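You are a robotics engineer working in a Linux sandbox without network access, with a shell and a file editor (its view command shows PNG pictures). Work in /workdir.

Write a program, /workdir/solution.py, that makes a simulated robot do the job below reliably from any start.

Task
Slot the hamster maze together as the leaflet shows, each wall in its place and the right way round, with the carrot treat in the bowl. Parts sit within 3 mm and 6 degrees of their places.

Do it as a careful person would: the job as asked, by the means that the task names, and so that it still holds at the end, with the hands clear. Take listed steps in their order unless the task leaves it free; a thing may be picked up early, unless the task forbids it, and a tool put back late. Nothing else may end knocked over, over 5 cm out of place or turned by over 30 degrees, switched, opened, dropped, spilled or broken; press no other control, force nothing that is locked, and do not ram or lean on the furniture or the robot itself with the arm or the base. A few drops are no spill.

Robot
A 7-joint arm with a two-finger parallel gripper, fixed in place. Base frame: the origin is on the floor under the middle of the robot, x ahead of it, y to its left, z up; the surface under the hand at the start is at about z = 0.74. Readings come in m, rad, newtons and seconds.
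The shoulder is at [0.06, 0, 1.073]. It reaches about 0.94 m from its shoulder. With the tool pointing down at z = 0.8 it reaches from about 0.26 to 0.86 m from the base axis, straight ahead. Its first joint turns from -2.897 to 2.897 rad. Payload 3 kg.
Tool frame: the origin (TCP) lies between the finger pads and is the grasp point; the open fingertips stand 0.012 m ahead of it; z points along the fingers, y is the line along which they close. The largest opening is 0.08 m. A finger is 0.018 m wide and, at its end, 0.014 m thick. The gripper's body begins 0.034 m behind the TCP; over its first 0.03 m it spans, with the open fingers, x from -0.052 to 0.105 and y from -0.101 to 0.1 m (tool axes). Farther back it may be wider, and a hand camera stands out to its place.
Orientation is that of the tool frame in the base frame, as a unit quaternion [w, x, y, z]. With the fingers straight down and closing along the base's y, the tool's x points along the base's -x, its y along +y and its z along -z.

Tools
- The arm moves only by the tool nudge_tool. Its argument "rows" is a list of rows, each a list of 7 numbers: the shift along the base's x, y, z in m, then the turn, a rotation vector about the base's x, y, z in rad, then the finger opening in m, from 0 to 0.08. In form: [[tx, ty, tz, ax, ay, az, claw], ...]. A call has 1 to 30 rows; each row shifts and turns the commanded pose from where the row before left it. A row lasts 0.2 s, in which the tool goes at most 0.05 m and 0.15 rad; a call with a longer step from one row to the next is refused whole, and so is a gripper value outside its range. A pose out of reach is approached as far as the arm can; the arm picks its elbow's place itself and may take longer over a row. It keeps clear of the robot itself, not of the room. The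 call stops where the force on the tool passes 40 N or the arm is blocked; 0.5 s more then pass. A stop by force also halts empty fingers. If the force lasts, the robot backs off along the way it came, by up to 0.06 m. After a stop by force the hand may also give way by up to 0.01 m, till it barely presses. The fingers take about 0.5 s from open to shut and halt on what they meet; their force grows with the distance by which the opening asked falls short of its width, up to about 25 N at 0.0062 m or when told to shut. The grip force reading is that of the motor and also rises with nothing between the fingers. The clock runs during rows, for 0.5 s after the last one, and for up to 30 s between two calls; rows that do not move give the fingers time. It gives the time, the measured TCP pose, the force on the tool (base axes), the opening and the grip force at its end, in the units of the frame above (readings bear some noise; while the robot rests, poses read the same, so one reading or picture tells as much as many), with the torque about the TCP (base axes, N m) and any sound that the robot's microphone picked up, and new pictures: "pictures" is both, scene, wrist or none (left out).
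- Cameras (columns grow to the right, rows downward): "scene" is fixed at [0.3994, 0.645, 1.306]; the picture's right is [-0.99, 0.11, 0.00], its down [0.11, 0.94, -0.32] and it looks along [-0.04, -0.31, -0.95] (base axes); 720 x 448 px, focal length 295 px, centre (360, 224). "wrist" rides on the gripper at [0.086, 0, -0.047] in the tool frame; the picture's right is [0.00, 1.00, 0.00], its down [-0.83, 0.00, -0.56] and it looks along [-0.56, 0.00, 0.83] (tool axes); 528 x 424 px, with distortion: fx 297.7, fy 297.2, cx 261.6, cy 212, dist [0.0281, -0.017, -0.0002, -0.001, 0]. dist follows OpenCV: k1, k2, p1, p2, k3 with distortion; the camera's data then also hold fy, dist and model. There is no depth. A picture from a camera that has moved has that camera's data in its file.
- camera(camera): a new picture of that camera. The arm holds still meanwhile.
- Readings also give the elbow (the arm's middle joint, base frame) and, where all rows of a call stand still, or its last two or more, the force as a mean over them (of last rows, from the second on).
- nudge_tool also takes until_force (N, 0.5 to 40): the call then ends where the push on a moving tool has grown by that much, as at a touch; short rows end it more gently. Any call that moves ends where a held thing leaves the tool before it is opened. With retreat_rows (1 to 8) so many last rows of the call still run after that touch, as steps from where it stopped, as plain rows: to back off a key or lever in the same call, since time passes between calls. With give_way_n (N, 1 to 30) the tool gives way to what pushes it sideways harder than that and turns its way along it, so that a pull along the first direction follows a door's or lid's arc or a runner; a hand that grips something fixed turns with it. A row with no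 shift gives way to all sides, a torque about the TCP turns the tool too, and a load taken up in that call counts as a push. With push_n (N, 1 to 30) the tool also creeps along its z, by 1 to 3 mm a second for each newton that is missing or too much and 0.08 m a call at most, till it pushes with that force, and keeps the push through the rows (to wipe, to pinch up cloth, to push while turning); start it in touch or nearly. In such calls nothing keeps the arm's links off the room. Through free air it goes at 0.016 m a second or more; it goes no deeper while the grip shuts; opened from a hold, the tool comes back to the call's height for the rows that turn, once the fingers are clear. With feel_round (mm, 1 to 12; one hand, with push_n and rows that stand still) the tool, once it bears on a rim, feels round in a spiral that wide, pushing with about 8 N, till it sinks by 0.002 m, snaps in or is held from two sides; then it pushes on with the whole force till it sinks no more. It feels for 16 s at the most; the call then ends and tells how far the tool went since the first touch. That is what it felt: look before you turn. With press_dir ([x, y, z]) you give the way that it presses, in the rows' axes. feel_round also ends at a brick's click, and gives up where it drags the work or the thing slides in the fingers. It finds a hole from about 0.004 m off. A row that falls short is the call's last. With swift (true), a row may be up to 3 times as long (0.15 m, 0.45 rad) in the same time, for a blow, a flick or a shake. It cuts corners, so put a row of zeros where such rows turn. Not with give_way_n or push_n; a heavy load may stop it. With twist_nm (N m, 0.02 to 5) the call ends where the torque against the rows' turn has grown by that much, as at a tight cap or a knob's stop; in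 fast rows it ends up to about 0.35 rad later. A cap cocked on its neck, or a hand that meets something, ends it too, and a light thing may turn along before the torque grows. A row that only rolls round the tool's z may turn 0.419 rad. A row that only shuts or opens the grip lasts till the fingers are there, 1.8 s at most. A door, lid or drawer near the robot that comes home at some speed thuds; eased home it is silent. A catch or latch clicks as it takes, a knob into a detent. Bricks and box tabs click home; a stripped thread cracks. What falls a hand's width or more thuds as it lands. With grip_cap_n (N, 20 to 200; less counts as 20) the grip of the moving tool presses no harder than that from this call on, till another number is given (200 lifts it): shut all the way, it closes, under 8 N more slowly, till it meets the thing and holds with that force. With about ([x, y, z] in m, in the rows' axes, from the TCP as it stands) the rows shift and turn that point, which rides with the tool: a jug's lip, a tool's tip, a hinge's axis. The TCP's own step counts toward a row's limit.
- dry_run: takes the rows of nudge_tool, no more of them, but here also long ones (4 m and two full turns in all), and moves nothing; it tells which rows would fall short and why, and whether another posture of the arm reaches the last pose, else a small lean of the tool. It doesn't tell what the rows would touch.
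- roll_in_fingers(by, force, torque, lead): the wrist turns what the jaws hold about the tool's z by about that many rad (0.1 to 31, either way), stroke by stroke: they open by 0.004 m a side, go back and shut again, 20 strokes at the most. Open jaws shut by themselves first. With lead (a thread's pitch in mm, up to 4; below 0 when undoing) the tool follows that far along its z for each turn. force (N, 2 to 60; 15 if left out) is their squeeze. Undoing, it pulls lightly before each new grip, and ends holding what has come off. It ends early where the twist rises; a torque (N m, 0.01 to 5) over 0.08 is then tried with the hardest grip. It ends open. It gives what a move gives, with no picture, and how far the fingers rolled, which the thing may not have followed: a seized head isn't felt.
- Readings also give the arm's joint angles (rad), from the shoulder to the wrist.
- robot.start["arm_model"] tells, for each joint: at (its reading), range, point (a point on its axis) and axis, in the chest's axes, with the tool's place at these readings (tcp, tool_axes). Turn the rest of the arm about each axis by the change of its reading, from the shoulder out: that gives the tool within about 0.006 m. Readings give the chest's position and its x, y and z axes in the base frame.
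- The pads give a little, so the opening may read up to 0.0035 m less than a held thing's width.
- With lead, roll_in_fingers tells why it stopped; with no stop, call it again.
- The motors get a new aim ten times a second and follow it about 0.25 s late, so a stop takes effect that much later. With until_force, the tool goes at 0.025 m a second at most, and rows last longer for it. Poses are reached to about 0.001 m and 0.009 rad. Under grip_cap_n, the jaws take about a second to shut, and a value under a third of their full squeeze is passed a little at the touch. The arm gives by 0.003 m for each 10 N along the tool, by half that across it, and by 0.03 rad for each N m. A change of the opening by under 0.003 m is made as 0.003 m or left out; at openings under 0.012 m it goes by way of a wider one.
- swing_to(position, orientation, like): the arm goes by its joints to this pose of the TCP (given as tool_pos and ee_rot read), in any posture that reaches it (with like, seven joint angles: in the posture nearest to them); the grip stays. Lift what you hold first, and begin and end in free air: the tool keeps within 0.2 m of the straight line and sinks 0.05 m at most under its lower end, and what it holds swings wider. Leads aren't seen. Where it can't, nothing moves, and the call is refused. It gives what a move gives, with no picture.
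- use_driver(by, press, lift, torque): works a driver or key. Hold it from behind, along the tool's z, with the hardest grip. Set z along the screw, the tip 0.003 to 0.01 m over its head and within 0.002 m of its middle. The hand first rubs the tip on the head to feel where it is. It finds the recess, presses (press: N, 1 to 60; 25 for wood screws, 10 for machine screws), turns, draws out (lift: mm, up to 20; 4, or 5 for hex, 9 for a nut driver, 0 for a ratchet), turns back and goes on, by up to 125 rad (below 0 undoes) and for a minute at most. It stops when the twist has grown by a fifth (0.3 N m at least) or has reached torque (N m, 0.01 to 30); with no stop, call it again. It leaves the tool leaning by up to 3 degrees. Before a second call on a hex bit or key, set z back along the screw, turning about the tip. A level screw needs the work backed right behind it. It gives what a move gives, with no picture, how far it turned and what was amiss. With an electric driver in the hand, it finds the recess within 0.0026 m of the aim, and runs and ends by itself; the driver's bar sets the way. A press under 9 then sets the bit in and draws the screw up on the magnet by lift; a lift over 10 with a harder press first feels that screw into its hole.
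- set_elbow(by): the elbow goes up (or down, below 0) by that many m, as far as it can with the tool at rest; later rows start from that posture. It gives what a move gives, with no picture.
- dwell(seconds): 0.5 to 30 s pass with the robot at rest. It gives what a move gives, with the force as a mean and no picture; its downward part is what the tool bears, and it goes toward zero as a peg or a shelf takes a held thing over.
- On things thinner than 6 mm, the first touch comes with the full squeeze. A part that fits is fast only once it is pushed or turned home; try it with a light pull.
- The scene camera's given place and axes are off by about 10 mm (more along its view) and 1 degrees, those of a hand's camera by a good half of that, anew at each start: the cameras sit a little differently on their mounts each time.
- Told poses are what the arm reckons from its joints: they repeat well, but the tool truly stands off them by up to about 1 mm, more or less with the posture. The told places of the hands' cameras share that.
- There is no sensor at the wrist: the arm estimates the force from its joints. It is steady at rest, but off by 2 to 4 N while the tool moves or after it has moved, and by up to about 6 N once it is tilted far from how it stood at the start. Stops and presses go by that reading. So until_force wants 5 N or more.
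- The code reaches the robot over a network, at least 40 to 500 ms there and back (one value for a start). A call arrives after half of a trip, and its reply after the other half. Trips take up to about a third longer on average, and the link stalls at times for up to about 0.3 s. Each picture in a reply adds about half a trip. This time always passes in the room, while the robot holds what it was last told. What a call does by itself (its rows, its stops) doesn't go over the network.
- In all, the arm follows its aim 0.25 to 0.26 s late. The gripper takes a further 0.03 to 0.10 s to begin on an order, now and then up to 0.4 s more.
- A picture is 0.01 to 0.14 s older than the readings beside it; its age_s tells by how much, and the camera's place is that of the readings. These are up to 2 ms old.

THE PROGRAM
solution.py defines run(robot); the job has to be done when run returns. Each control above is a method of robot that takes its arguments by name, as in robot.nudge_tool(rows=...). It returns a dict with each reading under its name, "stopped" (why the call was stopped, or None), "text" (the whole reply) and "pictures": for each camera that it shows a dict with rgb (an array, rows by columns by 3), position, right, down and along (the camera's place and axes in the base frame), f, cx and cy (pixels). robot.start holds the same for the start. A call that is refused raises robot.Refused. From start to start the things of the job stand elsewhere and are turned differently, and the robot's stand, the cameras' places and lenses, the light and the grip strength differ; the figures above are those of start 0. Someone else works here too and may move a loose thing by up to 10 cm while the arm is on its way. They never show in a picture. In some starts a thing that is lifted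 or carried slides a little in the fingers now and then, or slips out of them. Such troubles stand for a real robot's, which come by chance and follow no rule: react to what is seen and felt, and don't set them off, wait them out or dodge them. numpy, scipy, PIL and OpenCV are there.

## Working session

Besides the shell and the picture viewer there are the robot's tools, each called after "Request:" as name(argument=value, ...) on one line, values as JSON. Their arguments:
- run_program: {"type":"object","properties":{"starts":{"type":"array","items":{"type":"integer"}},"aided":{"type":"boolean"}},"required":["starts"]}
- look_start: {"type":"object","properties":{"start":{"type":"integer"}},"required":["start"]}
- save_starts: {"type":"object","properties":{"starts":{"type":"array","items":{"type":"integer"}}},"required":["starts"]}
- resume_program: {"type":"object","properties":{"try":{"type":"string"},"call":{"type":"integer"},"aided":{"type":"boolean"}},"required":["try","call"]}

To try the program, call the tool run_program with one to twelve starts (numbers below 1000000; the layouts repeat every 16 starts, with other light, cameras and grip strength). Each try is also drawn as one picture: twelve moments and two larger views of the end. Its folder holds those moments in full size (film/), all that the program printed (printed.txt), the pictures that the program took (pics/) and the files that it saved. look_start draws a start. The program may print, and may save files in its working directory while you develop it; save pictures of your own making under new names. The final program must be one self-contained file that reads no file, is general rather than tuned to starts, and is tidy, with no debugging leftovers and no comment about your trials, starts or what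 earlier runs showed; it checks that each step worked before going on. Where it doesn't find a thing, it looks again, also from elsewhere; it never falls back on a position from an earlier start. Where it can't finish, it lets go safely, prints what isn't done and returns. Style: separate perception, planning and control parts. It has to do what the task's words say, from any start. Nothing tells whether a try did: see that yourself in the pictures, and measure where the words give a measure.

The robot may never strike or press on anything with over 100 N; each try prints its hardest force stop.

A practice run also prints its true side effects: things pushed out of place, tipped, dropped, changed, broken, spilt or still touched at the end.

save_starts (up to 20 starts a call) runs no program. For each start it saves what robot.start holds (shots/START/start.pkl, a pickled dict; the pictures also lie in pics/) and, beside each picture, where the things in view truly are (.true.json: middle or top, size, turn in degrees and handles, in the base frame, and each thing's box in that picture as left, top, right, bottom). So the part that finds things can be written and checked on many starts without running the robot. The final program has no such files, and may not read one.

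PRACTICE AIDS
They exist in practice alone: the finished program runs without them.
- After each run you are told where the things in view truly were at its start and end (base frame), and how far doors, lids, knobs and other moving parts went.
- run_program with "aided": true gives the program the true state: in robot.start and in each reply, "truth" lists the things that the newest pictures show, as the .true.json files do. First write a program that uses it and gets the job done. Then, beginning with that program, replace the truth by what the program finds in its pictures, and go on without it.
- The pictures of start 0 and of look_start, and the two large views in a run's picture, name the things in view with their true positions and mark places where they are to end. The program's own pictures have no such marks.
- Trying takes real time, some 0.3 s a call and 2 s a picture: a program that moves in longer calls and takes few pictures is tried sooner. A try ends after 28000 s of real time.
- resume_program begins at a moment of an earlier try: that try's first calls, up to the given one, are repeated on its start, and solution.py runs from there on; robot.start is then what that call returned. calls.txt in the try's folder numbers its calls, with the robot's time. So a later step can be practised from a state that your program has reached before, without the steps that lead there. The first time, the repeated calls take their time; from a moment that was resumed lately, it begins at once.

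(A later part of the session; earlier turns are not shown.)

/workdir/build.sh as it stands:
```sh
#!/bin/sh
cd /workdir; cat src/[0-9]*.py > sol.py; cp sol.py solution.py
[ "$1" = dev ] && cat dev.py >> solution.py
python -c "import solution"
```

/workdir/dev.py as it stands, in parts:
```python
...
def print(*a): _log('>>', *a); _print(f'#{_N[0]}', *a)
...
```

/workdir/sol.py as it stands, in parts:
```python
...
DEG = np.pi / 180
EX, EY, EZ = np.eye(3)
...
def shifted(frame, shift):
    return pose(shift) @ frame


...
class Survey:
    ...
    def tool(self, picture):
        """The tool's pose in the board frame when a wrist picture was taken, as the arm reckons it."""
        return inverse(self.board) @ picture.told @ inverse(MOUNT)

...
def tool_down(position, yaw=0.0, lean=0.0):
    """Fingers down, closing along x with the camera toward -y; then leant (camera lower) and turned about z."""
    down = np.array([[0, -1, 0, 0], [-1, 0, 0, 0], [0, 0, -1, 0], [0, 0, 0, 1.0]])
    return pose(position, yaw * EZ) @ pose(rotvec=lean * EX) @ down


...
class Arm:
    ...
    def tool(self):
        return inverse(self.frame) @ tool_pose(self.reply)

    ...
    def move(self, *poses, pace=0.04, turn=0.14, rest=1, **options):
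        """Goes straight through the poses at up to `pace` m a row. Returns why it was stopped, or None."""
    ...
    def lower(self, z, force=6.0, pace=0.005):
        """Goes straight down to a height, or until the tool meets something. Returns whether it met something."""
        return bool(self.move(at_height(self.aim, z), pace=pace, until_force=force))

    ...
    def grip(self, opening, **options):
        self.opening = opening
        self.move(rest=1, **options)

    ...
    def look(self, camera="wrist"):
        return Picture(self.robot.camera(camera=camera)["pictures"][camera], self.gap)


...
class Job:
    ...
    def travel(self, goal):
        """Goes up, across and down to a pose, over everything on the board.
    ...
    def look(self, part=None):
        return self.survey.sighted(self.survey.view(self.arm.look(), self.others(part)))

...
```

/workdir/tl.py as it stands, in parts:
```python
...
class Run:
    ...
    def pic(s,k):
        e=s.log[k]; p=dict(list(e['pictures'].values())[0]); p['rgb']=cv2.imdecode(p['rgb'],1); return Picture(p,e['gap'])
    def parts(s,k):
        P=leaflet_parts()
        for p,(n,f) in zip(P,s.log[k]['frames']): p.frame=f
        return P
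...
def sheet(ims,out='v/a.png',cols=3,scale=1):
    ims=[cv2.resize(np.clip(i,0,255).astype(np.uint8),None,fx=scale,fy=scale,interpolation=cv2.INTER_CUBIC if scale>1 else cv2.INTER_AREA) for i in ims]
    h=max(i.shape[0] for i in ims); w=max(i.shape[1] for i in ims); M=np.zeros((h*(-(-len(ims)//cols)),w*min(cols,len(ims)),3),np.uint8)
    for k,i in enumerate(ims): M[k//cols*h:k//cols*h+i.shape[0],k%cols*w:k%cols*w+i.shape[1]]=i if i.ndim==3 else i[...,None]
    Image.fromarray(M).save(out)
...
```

```bash
cd /workdir && cat src/30_see.py; cat dev.py dev_drop.py d1.py d_one.py mkres.py tl.py ed.py
```

```text
# ----------------------------------------------------------------------------------------------
# Perception
# ----------------------------------------------------------------------------------------------

class Picture:
    """A picture with its lens, the told pose of its camera (base frame) and the finger opening at the time."""

    def __init__(self, data, gap):
        self.rgb = np.asarray(data["rgb"], np.float32)
        self.size = np.array(self.rgb.shape[1::-1])
        self.focal = np.array([data["f"], data.get("fy", data["f"])], float)
        self.centre = np.array([data["cx"], data["cy"]], float)
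        self.dist = np.array(data.get("dist", np.zeros(5)), float)
        axes = Rotation.from_matrix(np.array([data["right"], data["down"], data["along"]]).T)
        self.told = pose(data["position"], axes.as_rotvec())
        self.gap = gap

    def project(self, eye, points):
        """Pixels of the points, for the camera pose `eye` given in the points' frame."""
        local = apply(inverse(eye), points)
        depth = np.maximum(local[..., 2], 1e-4)
        x, y = local[..., 0] / depth, local[..., 1] / depth
        r2 = np.minimum(x * x + y * y, 2.0)
        k1, k2, p1, p2, k3 = self.dist
        gain = 1 + r2 * (k1 + r2 * (k2 + r2 * k3))
        flat = np.stack([x * gain + 2 * p1 * x * y + p2 * (r2 + 2 * x * x),
                         y * gain + 2 * p2 * x * y + p1 * (r2 + 2 * y * y)], axis=-1)
        return np.where(x[..., None] ** 2 + y[..., None] ** 2 < 9, flat * self.focal + self.centre, -1e4)

    def rays(self, eye, pixels):
        flat = (np.asarray(pixels, float).reshape(-1, 1, 2) - self.centre) / self.focal
        flat = cv2.undistortPoints(flat, np.eye(3), self.dist).reshape(-1, 2)
        return unit(np.c_[flat, np.ones(len(flat))]) @ eye[:3, :3].T

    def on_level(self, eye, pixels, z):
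        rays = self.rays(eye, pixels)
        return eye[:3, 3] + rays * ((z - eye[2, 3]) / np.minimum(rays[:, 2:], -1e-3))

    def contains(self, pixels, border=0):
        return np.all((pixels >= border) & (pixels <= self.size - 1 - border), axis=-1)


def tool_pose(reply):
    w, x, y, z = reply["ee_rot"]
    return pose(reply["tool_pos"], Rotation.from_quat([x, y, z, w]).as_rotvec())


def sample(image, pixels):
    """Interpolated values of an image at a 2-D array of pixels."""
    pixels = pixels.astype(np.float32)
    return cv2.remap(image, pixels[..., 0], pixels[..., 1], cv2.INTER_CUBIC, borderMode=cv2.BORDER_REPLICATE)


def hidden(boxes, eye, points):
    result = np.zeros(np.shape(points)[:-1], bool)
    for box in boxes:
        result |= box.hides(eye[:3, 3], points)
    return result


def distance_from(boxes, points):
    return np.min([box.distance(points) for box in boxes], axis=0)


@dataclass
class Outline:
    """Points on edges, each with the edge's direction and the way toward its stronger side."""
    points: np.ndarray
    along: np.ndarray
    toward: np.ndarray

    @staticmethod
    def line(start, end, toward, count):
        start, end = np.asarray(start, float), np.asarray(end, float)
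        points = start + np.outer((np.arange(count) + 0.5) / count, end - start)
        return Outline(points, np.tile(unit(end - start), (count, 1)), np.tile(toward, (count, 1)))

    @staticmethod
    def circle(centre, radius, count, outward=1):
        angle = np.arange(count) * 2 * np.pi / count
        radial = np.c_[np.cos(angle), np.sin(angle), np.zeros(count)]
        return Outline(np.asarray(centre) + radius * radial, np.cross(EZ, radial), outward * radial)

    @staticmethod
    def join(parts):
        return Outline(*(np.vstack([getattr(p, name) for p in parts]) for name in ("points", "along", "toward")))

    def only(self, keep):
        return Outline(self.points[keep], self.along[keep], self.toward[keep])

    def moved(self, frame):
        return Outline(apply(frame, self.points), self.along @ frame[:3, :3].T, self.toward @ frame[:3, :3].T)

    def normals(self, picture, eye):
        """The directions across the edges in a picture, toward their stronger side."""
        pixels = picture.project(eye, self.points)
        along, toward = (picture.project(eye, self.points + 1e-4 * way) - pixels for way in (self.along, self.toward))
        normals = unit(along)[:, ::-1] * (1, -1)
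        return normals * np.where(np.sum(normals * toward, axis=1) < 0, -1, 1)[:, None]


class Edges:
    """Where the edges of an outline are found in a picture, within `reach` pixels of where they are expected."""

    STEP = 0.5

    def __init__(self, picture, image, eye, outline, reach, contrast):
        outline = outline.only(picture.contains(picture.project(eye, outline.points), 4))
        self.picture, self.sought = picture, len(outline.points)
        self.points, self.pixels, self.normals = np.zeros((0, 3)), np.zeros((0, 2)), np.zeros((0, 2))
        if not self.sought:
            return
        pixels, normals = picture.project(eye, outline.points), outline.normals(picture, eye)
        along = normals[:, ::-1] * (1, -1)
        offsets = np.arange(-reach - 2, reach + 2.01, self.STEP)
        line = pixels[:, None] + offsets[:, None] * normals[:, None]
        profile = np.mean([sample(image, line + k * along[:, None]) for k in (-1, 0, 1)], axis=0)
        slope = ndimage.gaussian_filter1d(profile, 1.2, axis=1, order=1, mode="nearest") / self.STEP
        if slope.ndim == 3:
            slope = np.linalg.norm(slope, axis=2)
        peak = 3 + np.argmax((slope * np.exp(-0.35 * (offsets / reach) ** 2))[:, 3:-3], axis=1)
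        before, top, after = (slope[np.arange(len(peak)), peak + k] for k in (-1, 0, 1))
        found = (top > contrast) & (top >= before) & (top >= after)
        offset = offsets[peak] + self.STEP * 0.5 * (after - before) / np.maximum(2 * top - before - after, 1e-9)
        self.points, self.normals = outline.points[found], normals[found]
        self.pixels = (pixels + offset[:, None] * normals)[found]

    def misses(self, eye):
        """How many pixels the outline lies off the found edges, for a camera pose in the outline's frame."""
        return np.sum((self.picture.project(eye, self.points) - self.pixels) * self.normals, axis=1)

    def share(self, eye, within=1.0):
        return np.sum(np.abs(self.misses(eye)) < within) / max(self.sought, 1)


def robust_fit(misses, start, spread, scale):
    """The parameters that fit the misses (pixels) best, against outliers; each is expected within `spread` of 0."""
    spread = np.asarray(spread, float)

    def residuals(scaled):
        miss = misses(scaled * spread)
        return np.r_[np.sign(miss) * np.sqrt(np.log1p((miss / scale) ** 2)), scaled]

    return least_squares(residuals, np.asarray(start) / spread, method="lm", max_nfev=25 * len(spread)).x * spread


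def floor_outline(eye):
    """The edges of the maze floor that stand out against something darker from this camera pose."""
    parts = []
    (hx, hy), (gx, gy) = FLOOR_HALF, GROOVE_HALF
    for side in (-1, 1):
        if side * eye[0, 3] < hx:
            parts.append(Outline.line((side * hx, -hy, 0), (side * hx, hy, 0), -side * EX, 40))
        if side * eye[1, 3] < hy:
            parts.append(Outline.line((-hx, side * hy, 0), (hx, side * hy, 0), -side * EY, 30))
        for y in GROOVE_Y:
            parts.append(Outline.line((-gx, y + side * gy, 0), (gx, y + side * gy, 0), side * EY, 24))
            parts.append(Outline.line((side * gx, y - gy / 4, 0), (side * gx, y + gy / 4, 0), side * EX, 2))
    parts += [Outline.circle((*hole, 0), POST_HOLE_RADIUS, 10) for hole in POST_HOLES.values()]
    parts.append(Outline.circle((*BOWL_SEAT, 0), BOWL_SEAT_RADIUS, 24))
    return Outline.join(parts)


def rail_outline():
    """The edges of the rails' top faces."""
    parts = []
    for shape, frames in RACKS.items():
        for frame in frames:
            half, z, (along, across) = shape.rail_half, RAIL_Z - BOARD_Z, frame[:3, :2].T
            for side in (-1, 1):
                for y, inward in zip(side * np.array(RAIL_SIDES), (side, -side)):
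                    parts.append(Outline.line(*apply(frame, [(-half, y, z), (half, y, z)]), inward * across, 8))
                for end in (-1, 1):
                    parts.append(Outline.line(*apply(frame, [(end * half, side * y, z) for y in RAIL_SIDES]), -end * along, 1))
    return Outline.join(parts)


def wood_edges(picture, eye, outline, blockers, reach):
    outline = outline.only(~hidden(blockers, eye, outline.points))
    return Edges(picture, picture.rgb[..., :2].mean(axis=2), eye, outline, reach, 5.0)


def find_board(pictures, tool):
    """A rough pose of the board in the base frame, from its pattern of bare wood and grey-green mat."""
    cell, half = 0.006, 85
    xs, ys = np.arange(-0.8, 1.5, cell), np.arange(-1.4, 1.4, cell)
    grid = np.stack([*np.meshgrid(xs, ys), np.full((len(ys), len(xs)), TABLE_HEIGHT + 0.014)], axis=-1)
    seen = np.zeros(grid.shape[:2], np.float32)
    for picture in pictures:
        red, _, blue = cv2.split(cv2.GaussianBlur(picture.rgb, (0, 0), 1.0))
        pixels = picture.project(picture.told, grid)
        valid = picture.contains(pixels)
        valid[valid] = ~hidden(finger_boxes(tool, picture.gap, 0.006), picture.told, grid[valid])
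        valid = valid.astype(np.float32)
        wood = sample((red - blue) / (red + blue + 60) + 0.15 * np.log(red + 20), pixels) * valid
        around = cv2.GaussianBlur(wood, (0, 0), 8) / (cv2.GaussianBlur(valid, (0, 0), 8) + 1e-3)
        seen += np.clip((wood - around) / 0.08, -1, 1) * valid

    def within(points, low, high, margin=0.0):
        return np.all((points[..., :2] > np.subtract(low, margin)) & (points[..., :2] < np.add(high, margin)), axis=-1)

    steps = np.arange(-half, half + 1) * cell
    patch = np.stack([*np.meshgrid(steps, steps), np.zeros((len(steps),) * 2)], axis=-1)
    middles = grid[half:-half, half:-half, :2]
    best_score, best = -np.inf, None
    for yaw in np.arange(0, 360, 3) * DEG:
        local = apply(pose(rotvec=-yaw * EZ), patch)
        pattern = within(local, BOARD_LOW, BOARD_HIGH, 0.035) - 2.0 * within(local, BOARD_LOW, BOARD_HIGH)
        pattern[(np.abs(local[..., 0]) > 0.17) & (local[..., 1] > -0.08)] = 0
        pattern[within(local, np.negative(FLOOR_HALF), FLOOR_HALF)] = 1
        score = cv2.matchTemplate(seen, pattern.astype(np.float32), cv2.TM_CCORR)
        row, column = np.unravel_index(np.argmax(score), score.shape)
        if score[row, column] > best_score:
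            best_score, best = score[row, column], pose((*middles[row, column], TABLE_HEIGHT - TABLE_Z), yaw * EZ)
    return best


def match_floor(picture, board):
    """Sharpens a rough board pose by the floor's grooves. Returns the pose and how alike they look (up to 1)."""
    cell = 0.0015
    xs, ys = np.arange(-104, 105) * cell, np.arange(-92, 93) * cell
    x, y = np.meshgrid(xs, ys)
    pattern = (np.abs(x) < FLOOR_HALF[0]) & (np.abs(y) < FLOOR_HALF[1])
    for groove in GROOVE_Y:
        pattern &= (np.abs(y - groove) > GROOVE_HALF[1]) | (np.abs(x) > GROOVE_HALF[0])

    def detail(image):
        return cv2.GaussianBlur(image, (0, 0), 1.2) - cv2.GaussianBlur(image, (0, 0), 8)

    pattern, play = detail(pattern.astype(np.float32)), 50
    wide = np.meshgrid(np.arange(-104 - play, 105 + play) * cell, np.arange(-92 - play, 93 + play) * cell)
    grid = np.stack([*wide, np.zeros_like(wide[0])], axis=-1)
    best_score, best = -np.inf, board
    for yaw in np.arange(-10, 10.1, 1.0) * DEG:
        frame = board @ pose(rotvec=yaw * EZ)
        flat = sample(picture.rgb[..., 0].copy(), picture.project(inverse(frame) @ picture.told, grid))
        _, score, _, (column, row) = cv2.minMaxLoc(cv2.matchTemplate(detail(flat), pattern, cv2.TM_CCOEFF_NORMED))
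        if score > best_score:
            best_score, best = score, frame @ pose(((column - play) * cell, (row - play) * cell, 0))
    return best, best_score


class Survey:
    """Where the board stands, how the wrist camera truly sits on its mount, and where the loose floor has slid to."""

    def __init__(self, pictures, board, blockers):
        def eyes(p):
            self.board, self.mount = board @ pose(p[:3], p[3:6]), MOUNT @ pose(p[6:9], p[9:12])
            return [self.tool(picture) @ self.mount for picture in pictures]

        fit = np.zeros(13)
        spread = [0.02, 0.02, 0.002, 0.001, 0.001, 0.05] + [0.004] * 3 + [0.012] * 3 + [0.3]
        for reach, scale in ((16, 4.0), (8, 2.0), (3, 0.7), (2, 0.5)):
            edges = [wood_edges(picture, eye, floor_outline(eye),
                                blockers + finger_boxes(self.tool(picture), picture.gap, 0.004), reach)
                     for picture, eye in zip(pictures, eyes(fit))]
            fit = robust_fit(lambda p: np.concatenate([e.misses(eye) - p[12] for e, eye in zip(edges, eyes(p))]),
                             fit, spread, scale)
        self.quality = min(e.share(eye, 1.5) for e, eye in zip(edges, eyes(fit)))
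        self.edge_bias, self.floor = fit[12], np.eye(4)

    def tool(self, picture):
        """The tool's pose in the board frame when a wrist picture was taken, as the arm reckons it."""
        return inverse(self.board) @ picture.told @ inverse(MOUNT)

    def view(self, picture, blockers):
        tool = self.tool(picture)
        return View(picture, tool, tool @ self.mount, blockers + finger_boxes(tool, picture.gap, 0.001))

    def sighted(self, view, floor=True, rails=True):
        """The view with the arm's own error taken out, as far as the floor or the rails show in the picture."""
        def corrected(p):
            return shifted(turned(view.tool, p[3:6], view.tool[:3, 3]), p[:3])

        fit = np.zeros(7)
        blockers = [Box(box.frame, box.half + 0.002) for box in view.blockers]
        outline = Outline.join([floor_outline(view.eye).moved(self.floor)] * floor + [rail_outline()] * rails)
        for reach in (4, 2):
            edges = wood_edges(view.picture, corrected(fit) @ self.mount, outline, blockers, reach)
            fit = robust_fit(lambda p: edges.misses(corrected(p) @ self.mount) - self.edge_bias - p[6],
                             fit, [0.0005] * 3 + [0.001] * 3 + [0.2], 0.5)
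        return View(view.picture, corrected(fit), corrected(fit) @ self.mount, view.blockers)

    def follow_floor(self, views):
        """Notes where the floor lies now, if it has slid. Returns the move."""
        def frame_of(p):
            return self.floor @ pose((p[0], p[1], 0), p[2] * EZ)

        def misses(p):
            return np.concatenate([e.misses(inverse(frame_of(p)) @ view.eye) - self.edge_bias for e, view in zip(edges, views)])

        results = []
        for reaches in ((2,), (5, 2), (14, 6, 2)):
            fit = np.zeros(3)
            for reach in reaches:
                edges = [view.edges(view.picture.rgb[..., :2].mean(axis=2), frame_of(fit), floor_outline(view.eye), reach, 5.0)
                         for view in views]
                fit = robust_fit(misses, fit, (0.01, 0.01, 0.03), max(0.25 * reach, 0.5))
            results.append((np.sum(np.abs(misses(fit)) < 0.7) * (1.1 if len(reaches) == 1 else 1), fit))
        fit = max(results, key=lambda result: result[0])[1]
        if np.abs(fit * (1, 1, FLOOR_HALF[0])).max() < 0.0012:
            return np.eye(4)
        before, self.floor = self.floor, frame_of(fit)
        return self.floor @ inverse(before)


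@dataclass
class View:
    """A wrist picture with the poses of tool and camera in the board frame, and what may block the sight."""
    picture: Picture
    tool: np.ndarray
    eye: np.ndarray
    blockers: list

    def shows(self, points):
        return (self.picture.contains(self.picture.project(self.eye, points), 2)
                & ~hidden(self.blockers, self.eye, points))

    def colours(self, points):
        return sample(self.picture.rgb, self.picture.project(self.eye, points).reshape(1, -1, 2))[0]

    def edges(self, image, frame, outline, reach, contrast):
        """Finds the visible edges of an outline that is given in `frame`."""
        outline = outline.only(~hidden(self.blockers, self.eye, apply(frame, outline.points)))
        return Edges(self.picture, image, inverse(frame) @ self.eye, outline, reach, contrast)




# ---- development log (not part of the final program)
import pickle as _pickle, time as _time, base64 as _b64, traceback as _tb
np.set_printoptions(precision=1, suppress=True, linewidth=190)
_BEFORE = [None]; _LAST = [0]; _STATE = {}; _RESUME = None; _LOG = []; _JOB = [None]; _N = [0]; _TXT = []; _TRUTH = {}; _SUM = []
_print = print
def _log(*a): _TXT.append(' '.join(str(x) for x in a))
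def print(*a): _log('>>', *a); _print(f'#{_N[0]}', *a)
def _r(T, ref=None):
    d, r = difference(T, np.eye(4) if ref is None else ref); return f"{d*1000} {r/DEG}"
def _truth(part):
    arm = _JOB[0].arm; reply = arm.robot.last
    c = [t for t in reply.get('truth') or [] if all(w in t['name'] for w in part.name.split()) and 'centre' in t]
    if not c or part.frame is None: return ''
    ref = apply(part.frame, part.middle)
    t = min(c, key=lambda t: np.linalg.norm(apply(inverse(arm.frame), t['centre']) - ref))
    return f"TRUE c{apply(inverse(arm.frame), t['centre'])*1000} yaw {t['yaw']-np.arctan2(arm.frame[1,0],arm.frame[0,0])/DEG:.0f} tilt {t['tilt']} z{(np.array(t['foot_top_z'])-.765)*1000}"
def _p(part, frame=None):
    frame = part.frame if frame is None else frame
    if frame is None: return 'None'
    return f"c{apply(frame, part.middle)*1000} yaw {np.arctan2(frame[1,0],frame[0,0])/DEG:.1f} roll {np.arctan2(frame[2,1],frame[2,2])/DEG:.1f} pitch {-np.arcsin(frame[2,0])/DEG:.1f}"
class _Robot:
    def __init__(self, robot):
        self._r = robot; self.start = robot.start; self.last = {}; self.Refused = robot.Refused
        if _RESUME: self.start = {**_pickle.loads(_b64.b64decode(_RESUME))['start'], **robot.start}
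    def __getattr__(self, name):
        f = getattr(self._r, name)
        def call(**k):
            job = _JOB[0]
            _STATE[_N[0]] = dict(frames=[(p.frame, p.rest, p in job.done) for p in job.parts], held=job.held is not None, floor=job.survey and job.survey.floor, before=_BEFORE[0])
            rep = f(**k); _N[0] += 1
            if name == 'camera':
                self.last = rep
                d = {c: {**p, 'rgb': cv2.imencode('.png', np.asarray(p['rgb'], np.uint8))[1]} for c, p in rep['pictures'].items()}
                _LOG.append(dict(n=_N[0], pictures=d, truth=rep.get('truth'), gap=job.arm.gap, held=job.held and (job.held.part.name, job.held.in_hand), frames=[(p.name, p.frame) for p in job.parts], floor=job.survey and job.survey.floor))
                _LAST[0] = len(_LOG) - 1
            elif name != 'dry_run':
                A = job.arm; T = inverse(A.frame) @ tool_pose(rep)
                extra = [l[:100] for l in rep['text'].split('\n') if 'sound' in l or 'hear' in l or 'reach' in l]
                _log(f"   #{_N[0]} {name[:5]} t{rep['clock']:.0f} at{T[:3,3]*1000} off{_r(T, A.aim)} F{A.frame[:3,:3].T@rep['contact_force']} gap {rep['finger_gap']*1000:.1f} q3 {rep['joint angles'][2]:.2f}", ('TOUCH' if 'changed by as much' in (rep['stopped'] or '') else (rep['stopped'] or '').replace('stopped in ','')[:45]), *extra)
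            return rep
        return call
def _wrap(cls, name, after=None, before=None):
    f = cls[name] if isinstance(cls, dict) else getattr(cls, name)
    def g(self, *a, **k):
        if before: before(self, *a, **k)
        r = f(self, *a, **k)
        if after: after(self, r, *a, **k)
        return r
    if isinstance(cls, dict): cls[name] = g
    else: setattr(cls, name, g)
def _after_measure(self, r, view): _log(f"  pic{len(_LOG)-1} measure {self.share:.2f} {r} slid {_r(self.in_hand, self.gripped)}")
_wrap(HeldRound, 'measure', _after_measure); _wrap(HeldWall, 'measure', _after_measure)
_wrap(Job, 'sight_load', lambda self, r: _log('  sight', _p(self.held.part), _truth(self.held.part)))
def _before_fit(self, part): _log(f'== {part.name} (call {_N[0]})'); _SUM.append(_N[0])
_wrap(Job, 'overview', lambda self, r, wall: _log(f' overview pics {len(_LOG)-2} {len(_LOG)-1}'))
_wrap(Job, 'fit', before=_before_fit)
_wrap(Job, 'take', before=lambda self, part, hold: _log(f" take {_p(part)} hold {hold[:3,3]*1000} lean {np.arcsin(-hold[2,0])/DEG:.0f}", _truth(part)))
_wrap(Job, 'find', lambda self, r, part: _log(f" found pic{len(_LOG)-1} {_p(part)}", _truth(part)))
_wrap(globals(), 'confirm', lambda part, r, *a: _log(f" confirm pic{len(_LOG)-1} {part.name} {r[1]:.2f} {_p(part, r[0])}", _truth(part)))
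for _f in ('locate_bowl', 'locate_carrot', 'locate_post'):
    _wrap(globals(), _f, lambda part, r, *a: _log(f" locate pic{len(_LOG)-1} {r[1]:.2f} {_p(part, r[0])}"))
_wrap(globals(), 'carrot_in_bowl', lambda part, r, *a: _log(f" carrot in bowl pic{len(_LOG)-1} {r}", _truth(part)))
_wrap(Job, 'find_maze_floor', lambda self, r: _log('board', _r(self.survey.board), 'quality', round(self.survey.quality, 2), 'mount', _r(self.survey.mount, MOUNT)))
_wrap(Job, 'read_rack', lambda self, r, shape: _log('rack', [(w.colour, np.round(w.frame[:2, 3] * 1000, 1).tolist(), round(np.arctan2(w.frame[1,0], w.frame[0,0]) / DEG)) for w in self.walls(shape)]))
def _init(self, r, robot):
    _JOB[0] = self
    if _RESUME:
        st = _pickle.loads(_b64.b64decode(_RESUME)); _N[0] = st['call']
        self.survey = Survey.__new__(Survey); self.survey.__dict__.update(st['survey']); self.set_board(self.survey.board)
        for p, (f, rest, d) in zip(self.parts, st['frames']):
            p.frame, p.rest = f, rest
            if d: self.done.append(p)
        self.prepare = lambda: None
_wrap(Job, '__init__', _init)
_wrap(Survey, 'follow_floor', lambda self, r, views: np.allclose(r, np.eye(4)) or _log(' floor moved', _r(self.floor)))
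_wrap(globals(), 'place_in_slot', lambda views, r, *a: _log(f" in slot pic{len(_LOG)-1} {r[1]:.2f} {r[0][:3,3]*1000}"))
_wrap(Job, 'rises', lambda self, r, goal: _log('  rises', r * 1000))
_wrap(Job, 'press_home', lambda self, r, wall: _log(' pressed', _p(wall)))
_wrap(Job, 'rack', before=lambda self: _log(' rack'))
_run = run
def run(robot):
    t0 = _time.time()
    try: _run(_Robot(robot))
    except Exception: print(_tb.format_exc()[-700:])
    finally:
        sv = _JOB[0].survey
        _pickle.dump(dict(start={k: _JOB[0].start[k] for k in ('arm_model', 'chest position')}, log=_LOG, state=_STATE, survey=sv and dict(board=sv.board, mount=sv.mount, edge_bias=sv.edge_bias)), open('log.pkl', 'wb'))
        open('log.txt', 'w').write('\n'.join(_TXT) + '\n')
        _print('calls', np.diff(_SUM + [_N[0]]).tolist(), 'pics', len(_LOG), 'real', round(_time.time() - t0))
_wrap(Job, 'drag', lambda self, r, part, plan: _log(' dragged', _p(part)), before=lambda self, part, plan: _log(' drag', _p(part)))
_wrap(Job, 'rake', lambda self, r, part, plan: _log(' raked', _p(part)), before=lambda self, part, plan: _log(' rake', _p(part)))

def _drop_build(self):
    self.prepare()
    part = next(p for p in self.parts if p not in self.done)
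    if part.frame is None: self.find(part)
    for k, (x, y, z, rx, ry, rz) in enumerate(DROPS):
        frame = pose((x * MM, y * MM, z * MM), rz * DEG * EZ) @ pose(rotvec=np.array([rx, ry, 0]) * DEG)
        if isinstance(part, Wall): self.before = self.overview(part)
        c = [(cost, hold) for cost, hold in holds(part) if in_sight(part, hold)]
        goals = [frame @ pose(rotvec=t * DEG * EZ) for t in ((0,) if isinstance(part, Wall) else range(0, 360, 30))]
        plan = plan_carry(part, c, goals, self.obstacles(part), self.reach)
        if not plan: print('no plan for drop', k); continue
        try:
            self.take(part, plan[0]); self.travel(plan[1] @ inverse(self.held.in_hand))
            self.arm.opening = self.arm.gap + .02
            self.arm.move(rest=3)
        except Trouble as t: print('drop:', t)
        self.held = None; part.frame = frame
        self.arm.move(at_height(self.arm.aim, max(self.arm.aim[2, 3], .17)))
        print(f'DROP {k} call {_N[0]} pic {len(_LOG)}')
        try: self.find(part)
        except Trouble as t: print(t); break
        print('found', _p(part), _truth(part))
        ok = self.fit(part)
        print('fit', ok, _truth(part))
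        if not ok: break
Job.build = _drop_build
DROPS = [(-95, -10, 100, -3, 3, 0), (-30, -10, 100, -4, -4, 0), (30, 10, 100, 2, -4, 0), (80,-104,3,0,-8,0), (-250,30,100,4,0,0), (0,-19,85,0,7,0)]

def _few(self):
    self.prepare()
    for part in [p for p in self.parts if p not in self.done][:COUNT]:
        ok = self.fit(part); print('fit', part.name, ok, _truth(part))
        if not ok: break
        self.done.append(part)
Job.build = _few
"""mkres.py TRY CALL [extra.py]: dev build that resumes from a logged state."""
import sys,pickle,base64,glob,os
os.system('./build.sh dev')
d=glob.glob(f'runs/{sys.argv[1]}')[0]; call=int(sys.argv[2]); L=pickle.load(open(d+'/log.pkl','rb'))
st=L['state'][call]
import numpy as np
blob=base64.b64encode(pickle.dumps(dict(call=call,survey={**L['survey'],'floor':np.eye(4) if st.get('floor') is None else st['floor']},frames=st['frames'],start=L['start']))).decode()
s=open('solution.py').read()+f"\n_RESUME = {blob!r}\n"
for f in sys.argv[3:]: s+=open(f).read()
open('solution.py','w').write(s); print(os.path.basename(d),[int(x[2]) for x in st['frames']])
import pickle,json,glob,time,sys,numpy as np
from sol import *
from PIL import Image
np.set_printoptions(precision=2,suppress=True,linewidth=170)
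LAY={0:(-127,-614,-45),1:(-127,-714,-45),2:(-127,-564,-90),3:(-177,-664,-45),4:(-277,-664,-45),5:(-227,-664,-45),6:(-227,-664,-45),7:(-177,-664,-45),8:(-227,-664,-45),9:(-127,-614,-45),10:(-177,-614,-45),11:(-127,-614,-45),12:(-127,-664,-45),13:(-77,-614,-90),14:(-227,-614,-45),15:(-127,-614,-45)}
def trueboard(i):
    x,y,a=LAY[i%16]; return pose((0,0,.765),a*DEG*EZ)@pose((-x*MM,-y*MM,0))
def err(T,ref=np.eye(4)):
    d,r=difference(inverse(ref)@T,np.eye(4)); return np.r_[d*1000,r/DEG]
class Run:
    def __init__(s,name):
        s.dir=glob.glob(f'/workdir/runs/{name}*')[0]; d=pickle.load(open(s.dir+'/log.pkl','rb')); s.log=d['log']
        s.sv=Survey.__new__(Survey); s.sv.floor=np.eye(4); s.sv.__dict__.update(d['survey']); s.start=int(s.dir.split('start')[-1].split('_')[0])
    def pic(s,k):
        e=s.log[k]; p=dict(list(e['pictures'].values())[0]); p['rgb']=cv2.imdecode(p['rgb'],1); return Picture(p,e['gap'])
    def parts(s,k):
        P=leaflet_parts()
        for p,(n,f) in zip(P,s.log[k]['frames']): p.frame=f
        return P
    def view(s,k,but=None):
        P=s.parts(k); return s.sv.view(s.pic(k),[b for i,p in enumerate(P) if p.frame is not None and i!=but for b in p.boxes(p.frame)])
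    def truth(s,k,name):
        return [dict(t,c=apply(inverse(s.sv.board),t['centre'])*1000) for t in s.log[k]['truth'] or [] if name in t['name']]
def sheet(ims,out='v/a.png',cols=3,scale=1):
    ims=[cv2.resize(np.clip(i,0,255).astype(np.uint8),None,fx=scale,fy=scale,interpolation=cv2.INTER_CUBIC if scale>1 else cv2.INTER_AREA) for i in ims]
    h=max(i.shape[0] for i in ims); w=max(i.shape[1] for i in ims); M=np.zeros((h*(-(-len(ims)//cols)),w*min(cols,len(ims)),3),np.uint8)
    for k,i in enumerate(ims): M[k//cols*h:k//cols*h+i.shape[0],k%cols*w:k%cols*w+i.shape[1]]=i if i.ndim==3 else i[...,None]
    Image.fromarray(M).save(out)
def dots(view,pts,im=None,col=(255,0,255),scale=1):
    im=cv2.resize(view.picture.rgb,None,fx=scale,fy=scale,interpolation=cv2.INTER_CUBIC) if im is None else im
    for x,y in (view.picture.project(view.eye,pts)+.5)*scale-.5:
        if 0<=x<im.shape[1]-1 and 0<=y<im.shape[0]-1: im[int(round(y)),int(round(x))]=col
    return im
def sub(path, old, new):
    s=open(path).read(); assert s.count(old)==1, (path, old[:60], s.count(old)); open(path,'w').write(s.replace(old,new))
def between(path, start, end, new):
    s=open(path).read(); i=s.index(start); j=s.index(end,i) if end else len(s); open(path,'w').write(s[:i]+new+s[j:])
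B,K,S,P,L,A,J=('src/'+n+'.py' for n in '10_base 20_kit 30_see 40_parts 50_plan 60_arm 70_job'.split())
```

View /workdir/runs/019_start28/film.png

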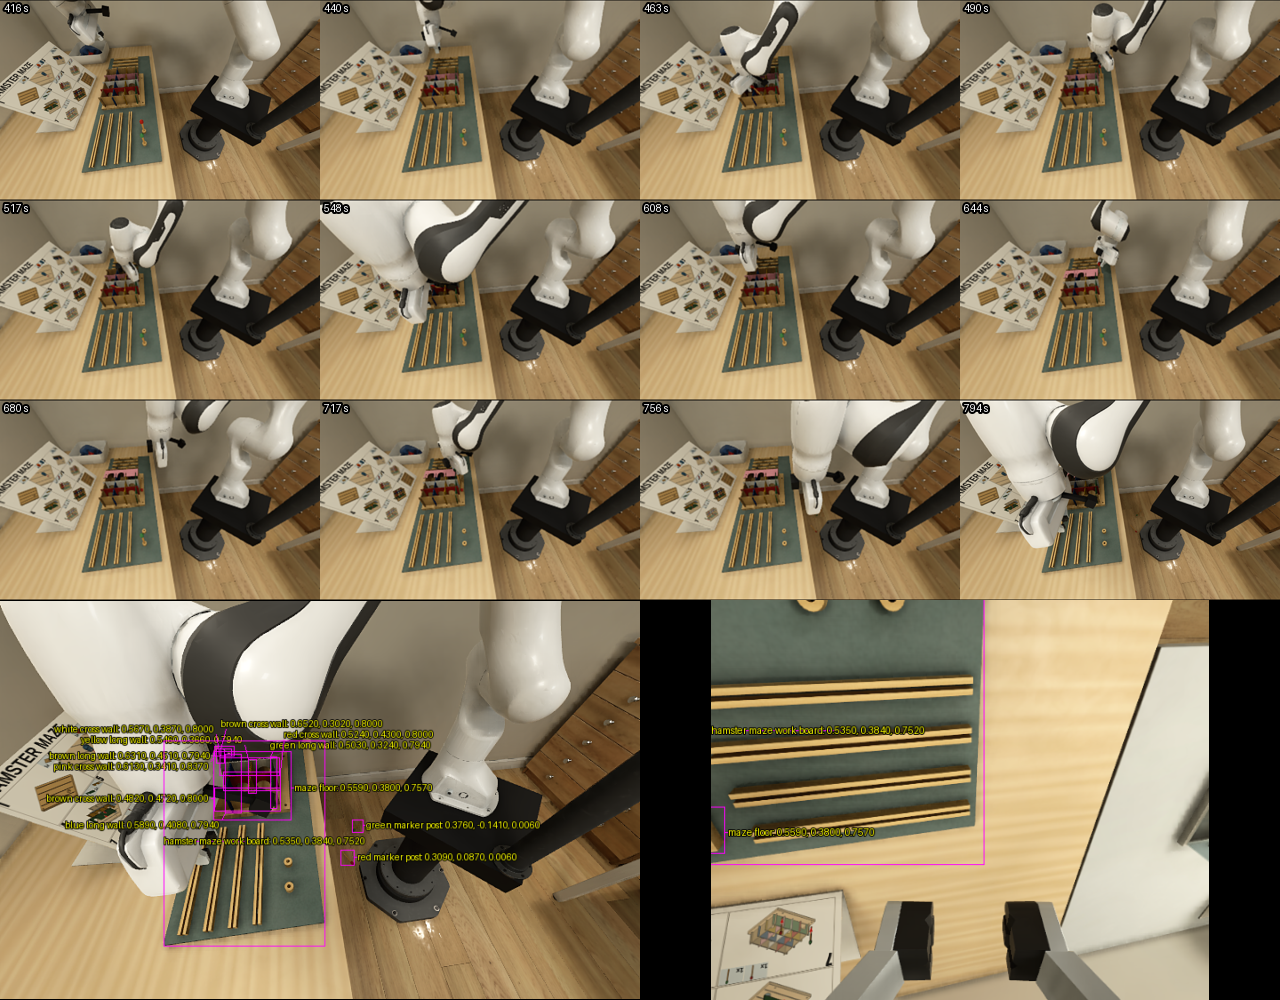

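```bash
cd /workdir && sed -n 111,156p runs/019_start28/log.txt | cut -c1-200
```

```text
>> DROP 2 call 374 pic 40
   #375 nudge t608 at[-52.7 -17.4 232.8] off[ 0.3 -0.2 -0.4] [ 0.1  0.  -0.3] F[-0.9  1.2 -0. ] gap 35.8 q3 -0.48 
   #377 nudge t611 at[ 52.9 -17.3 233.4] off[-0.  -0.1  0.2] [-0.1  0.2 -0.3] F[ 2.  -0.8  0.6] gap 35.8 q3 -0.42 
   #379 nudge t614 at[-23.2 -28.1 186.6] off[-0.6 -0.1  0. ] [-0.  -0.1 -0.4] F[ 1.7  2.1 -1.1] gap 35.8 q3 -0.48 
   #381 nudge t616 at[ 27.5   0.9 186.4] off[-0.3 -0.3 -0.1] [-0.1 -0.1 -0.1] F[ 2.5 -1.3 -0.2] gap 35.8 q3 -0.31 
 locate pic43 0.41 c[33.1  0.2 49.6] yaw -57.1 roll 49.6 pitch -0.0
 found pic43 c[33.1  0.2 49.6] yaw -57.1 roll 49.6 pitch -0.0 TRUE c[30.7 -3.9 46.1] yaw 79 tilt 43 z[-6. 99.]
>> found c[33.1  0.2 49.6] yaw -57.1 roll 49.6 pitch -0.0 TRUE c[30.7 -3.9 46.1] yaw 79 tilt 43 z[-6. 99.]
== red post (call 382)
 take c[33.1  0.2 49.6] yaw -57.1 roll 49.6 pitch -0.0 hold [  0.    8.5 106. ] lean 45 TRUE c[30.7 -3.9 46.1] yaw 79 tilt 43 z[-6. 99.]
   #383 nudge t623 at[  8.3 -16.  127.8] off[-0.2 -0.3  0.3] [-0.2 -0.3 -0.4] F[-0.1 -0.  -0.5] gap 31.7 q3 -0.15 
   #385 nudge t624 at[ 10.3 -16.1 117.4] off[ 0.1 -0.1  0.2] [-0.2 -0.3 -0.4] F[-1.4 -0.9 -0.8] gap 31.7 q3 -0.15 
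   #386 nudge t626 at[ 10.2 -16.3  87.5] off[ 0.  -0.3  0.3] [-0.2 -0.3 -0.4] F[ 0.6  1.  -0.5] gap 31.7 q3 -0.14 
   #387 nudge t627 at[ 10.1 -16.5  87.5] off[-0.  -0.5  0.3] [ 0.1 -0.3 -0.3] F[-1.2  0.8  0.6] gap 14.7 q3 -0.14 
   #389 nudge t629 at[ 10.3 -16.3 102.5] off[ 0.1 -0.4  0.3] [ 0.1 -0.3 -0.3] F[-0.3  0.4 -1.3] gap 14.7 q3 -0.14 
   #390 nudge t635 at[  94.8 -116.9  136.1] off[ 0.4 -0.3 -0.1] [-0.3 -0.1 -0. ] F[0.6 1.  1. ] gap 14.7 q3 -0.07 
  pic46 measure 0.77 True slid [-11.    0.4   8.9] [-0.  -6.6  0. ]
  sight c[  87.  -103.4   91.6] yaw 119.9 roll 0.2 pitch -6.3 TRUE c[  86.8 -103.5   91.2] yaw -22 tilt 7 z[ 30. 153.]
   #392 nudge t640 at[  95.3 -117.7  110.4] off[ 0.5  0.3 -0.2] [-0.1  0.   0.1] F[-1.5 -0.1  2.1] gap 14.7 q3 -0.13 
  pic47 measure 0.76 True slid [-11.1   0.4  10.2] [-0.1 -8.8  0.1]
  sight c[  90.4 -109.3   63.2] yaw 120.0 roll -0.0 pitch -2.4 TRUE c[  90.3 -108.5   64.2] yaw -22 tilt 1 z[  3. 125.]
   #394 nudge t644 at[  93.9 -116.2  112.2] off[ 0.4 -0.2  0. ] [-0.   0.1 -0.2] F[-0.8 -0.  -1. ] gap 14.7 q3 -0.13 
  pic48 measure 0.76 True slid [-10.9   0.3  10. ] [-0.1 -8.5  0. ]
  sight c[  90.1 -109.6   64.8] yaw 120.0 roll 0.1 pitch 0.1 TRUE c[  89.6 -109.2   65.2] yaw -22 tilt 2 z[  5. 126.]
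   #396 nudge t648 at[  94.  -116.2  112.1] off[ 0.6 -0.7  0.2] [-0.1  0.2 -0.1] F[-0.7 -0.  -1. ] gap 14.7 q3 -0.13 
   #397 nudge t651 at[  94.3 -115.2   95.4] off[0.9 0.3 4.5] [-0.1  0.2 -0.1] F[-3.2 -1.3  1.6] gap 14.7 q3 -0.12 TOUCH
  rises [-0.6 -0.6]
   #398 nudge t652 at[  93.1 -116.1   95.4] off[-1.2 -0.9 -0. ] [0. 0. 0.] F[-0.8  0.4 -0.8] gap 23.7 q3 -0.12 
   #399 nudge t654 at[  94.2 -116.2  135.2] off[-0.2 -1.  -0.2] [ 0.  0. -0.] F[-0.4  1.1 -1.7] gap 23.7 q3 -0.13 
   #400 nudge t656 at[  53.7 -119.2  146. ] off[-1.  -0.6  0.2] [ 0.1  0.2 -0.2] F[-1.4 -0.6 -0.5] gap 23.7 q3 -0.79 
   #401 set_e t657 at[  53.9 -119.2  146.1] off[-0.8 -0.6  0.3] [ 0.1  0.2 -0.2] F[-1.3 -0.6 -0.5] gap 23.7 q3 -0.79  out of reach, approached as far as the arm can: row 1
   #403 nudge t660 at[115.1 -83.8 146.1] off[-0.9 -0.6  0.4] [-0.1 -0.3  0. ] F[ 1.1 -1.5  0.4] gap 23.7 q3 -0.46 
 confirm pic50 red post 0.67 c[  90.2 -109.    48.8] yaw 120.0 roll -0.1 pitch -0.3 TRUE c[  90.3 -108.5   48.2] yaw -22 tilt 0 z[-12. 109.]
>> fit True TRUE c[  90.3 -108.5   48.2] yaw -22 tilt 0 z[-12. 109.]
 take c[  90.2 -109.    48.8] yaw 120.0 roll -0.1 pitch -0.3 hold [  0.   0. 102.] lean -0 TRUE c[  90.3 -108.5   48.2] yaw -22 tilt 0 z[-12. 109.]
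   #405 nudge t664 at[  89.  -109.6  132.2] off[-1.2 -0.4 -0.1] [-0.1 -0.2 -0.2] F[1.6 0.8 1.5] gap 31.7 q3 -0.51 
   #407 nudge t664 at[  89.7 -109.7  119.7] off[-0.8 -0.4 -0.6] [-0.1 -0.2 -0.2] F[-0.6  1.3  1.8] gap 31.7 q3 -0.50 
   #408 nudge t667 at[  89.9 -110.    90.3] off[-0.6 -0.7  0. ] [-0.1 -0.2 -0.2] F[0.1 0.5 0.7] gap 31.7 q3 -0.48 
   #409 nudge t668 at[  89.9 -110.    90.4] off[-0.6 -0.7  0.1] [-0.1 -0.2 -0.2] F[0.1 0.6 0.8] gap 15.7 q3 -0.48 
   #411 nudge t669 at[  90.  -110.3  105.3] off[-0.5 -1.   0. ] [-0.1 -0.2 -0.1] F[ 1.  -0.4 -1.6] gap 15.7 q3 -0.50 
   #412 nudge t674 at[  66.1 -103.8  104.3] off[-0.3  0.2 -0.2] [ 0.2 -0.2 -0.3] F[-1.4  1.  -0.4] gap 15.7 q3 -0.46 
   #413 nudge t675 at[  66.1 -103.8  104.4] off[-0.3  0.2 -0.1] [ 0.2 -0.2 -0.3] F[-1.4  1.  -0.4] gap 35.8 q3 -0.46 
   #414 nudge t676 at[  65.9 -104.1  170.2] off[-0.5 -0.1  0.2] [ 0.2 -0.2 -0.3] F[-0.2 -0.2 -0.4] gap 35.8 q3 -0.49 
>> DROP 3 call 414 pic 53
   #415 nudge t680 at[ -53.6 -217.5  233.3] off[-0.6 -0.3  0.1] [ 0.  -0.3 -0.1] F[ 0.5 -0.9 -1. ] gap 35.8 q3 -0.28 
   #417 nudge t683 at[  52.5 -217.3  233.6] off[-0.5 -0.1  0.4] [-0.1 -0.2 -0.3] F[ 0.7 -0.8  1.5] gap 35.8 q3 -0.71 
```

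```bash
cd /workdir && ./build.sh >/dev/null && python -c "
from tl import *
R=Run('019_start28')
sheet([R.pic(k).rgb for k in (41,43,45,46,53,56)],cols=3,scale=.8)
"
```

```text
(no output)
```

View /workdir/v/a.png

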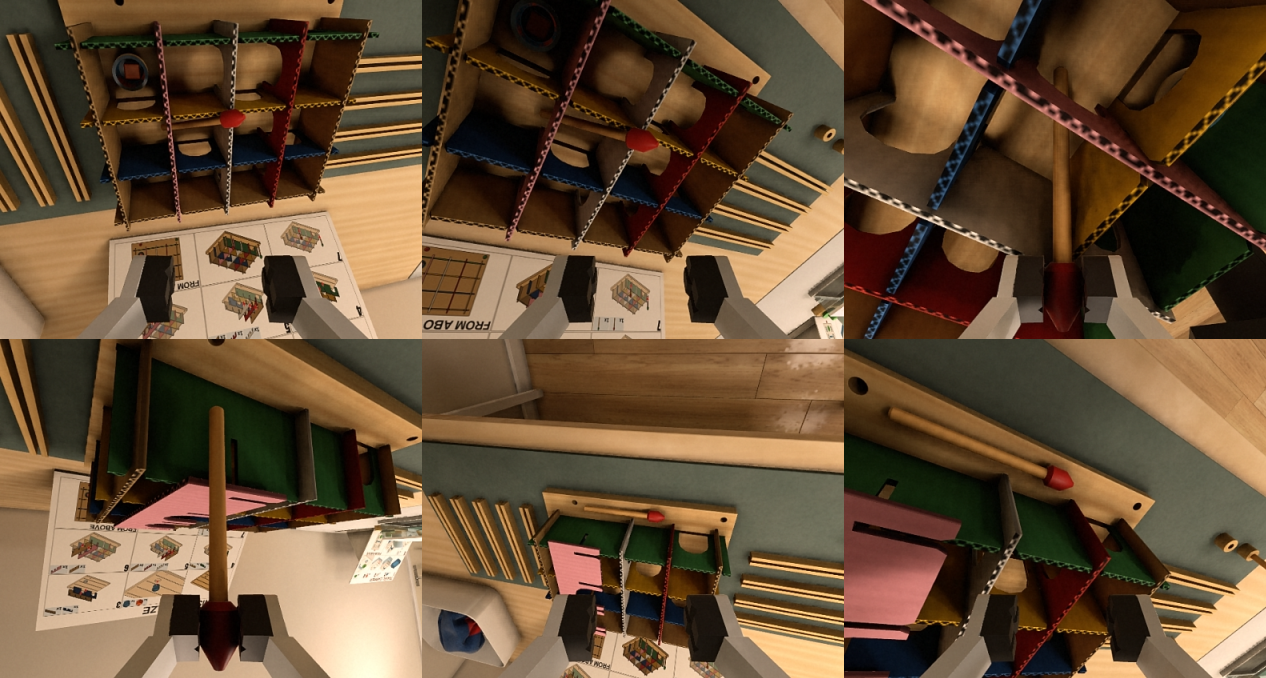

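```bash
cd /workdir
cat > d_x.py <<'EOF'

def _exp(self):
    arm = self.arm; part = self.parts[-2]
    for z in (0.094, 0.091, 0.089):
        hold = tool_down((0, 0, z), 90 * DEG)
        arm.opening = 0.03
        self.travel(shifted(part.frame @ hold, 0.042 * EZ))
        met = arm.lower((part.frame @ hold)[2, 3], pace=0.005)
        arm.grip(0.0); arm.look()
        print(z, met, round(arm.gap * 1000, 1), arm.tool[:3, 3] * 1000, arm.force)
        arm.grip(0.03)
    arm.move(shifted(arm.aim, 0.05 * EZ))
Job.build = _exp
EOF
python mkres.py 013_start28 261 d_x.py
```

```text
013_start28 [1, 1, 1, 1, 1, 1, 1, 1, 1, 1, 1, 0, 0]
```

Request:
resume_program(try="013_start28", call=261, aided=true)

```text
start 28: the program ran to its end; ended at 443 s after 17 calls; force stops 0; side effects: none; picture: runs/020_start28/film.png
truly, at the start (base frame, m): green long wall middle [0.353, 0.602, 0.79], turned -45.0 degrees; yellow long wall middle [0.424, 0.672, 0.79], turned -45.0 degrees; blue long wall middle [0.317, 0.566, 0.79], turned -45.0 degrees; brown long wall middle [0.388, 0.637, 0.79], turned -45.0 degrees; brown cross wall middle [0.733, 0.228, 0.784], turned -45.0 degrees; red cross wall middle [0.797, 0.165, 0.784], turned -45.0 degrees; white cross wall middle [0.701, 0.26, 0.784], turned -45.0 degrees; pink cross wall middle [0.765, 0.197, 0.784], turned -45.0 degrees; brown cross wall middle [0.829, 0.133, 0.784], turned -45.0 degrees; green marker post middle [0.228, 0.557, 0.809], turned -45.0 degrees; red marker post middle [0.27, 0.515, 0.809], turned -45.0 degrees; treat bowl middle [0.329, 0.421, 0.762], turned -71.0 degrees; carrot treat middle [0.537, 0.176, 0.756], turned 49.0 degrees; maze floor middle [0.559, 0.38, 0.757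], turned -45.0 degrees; hamster maze work board middle [0.535, 0.384, 0.752], turned -45.0 degrees
truly, at the end (base frame, m): brown long wall middle [0.631, 0.451, 0.794], turned -45.0 degrees; brown cross wall middle [0.483, 0.473, 0.8], turned -45.0 degrees; red cross wall middle [0.525, 0.43, 0.8], turned -45.0 degrees; white cross wall middle [0.568, 0.388, 0.8], turned -45.0 degrees; pink cross wall middle [0.61, 0.346, 0.8], turned -45.0 degrees; green marker post middle [0.228, 0.557, 0.809], turned -45.0 degrees; red marker post middle [0.27, 0.515, 0.809], turned -45.0 degrees; hamster maze work board middle [0.535, 0.384, 0.752], turned -45.0 degrees; maze floor middle [0.559, 0.38, 0.757], turned -45.0 degrees
#266 0.094 False 15.7 [-299.6 -109.    78.4] [-0.2  1.5  1.9]
#271 0.091 False 8.0 [-299.7 -109.4   75. ] [ 0.6 -0.2  0.4]
#276 0.089 False 8.0 [-299.7 -109.    73.2] [-0.7  0.   1.9]
#278 Not in place: red post, green post.
calls [] pics 3 real 32
```

```bash
cd /workdir && python -c "
from tl import *
R=Run('020_start28')
sheet([R.pic(k).rgb[150:,100:430] for k in (0,1,2)],cols=3,scale=1.2)
"
```

```text
(no output)
```

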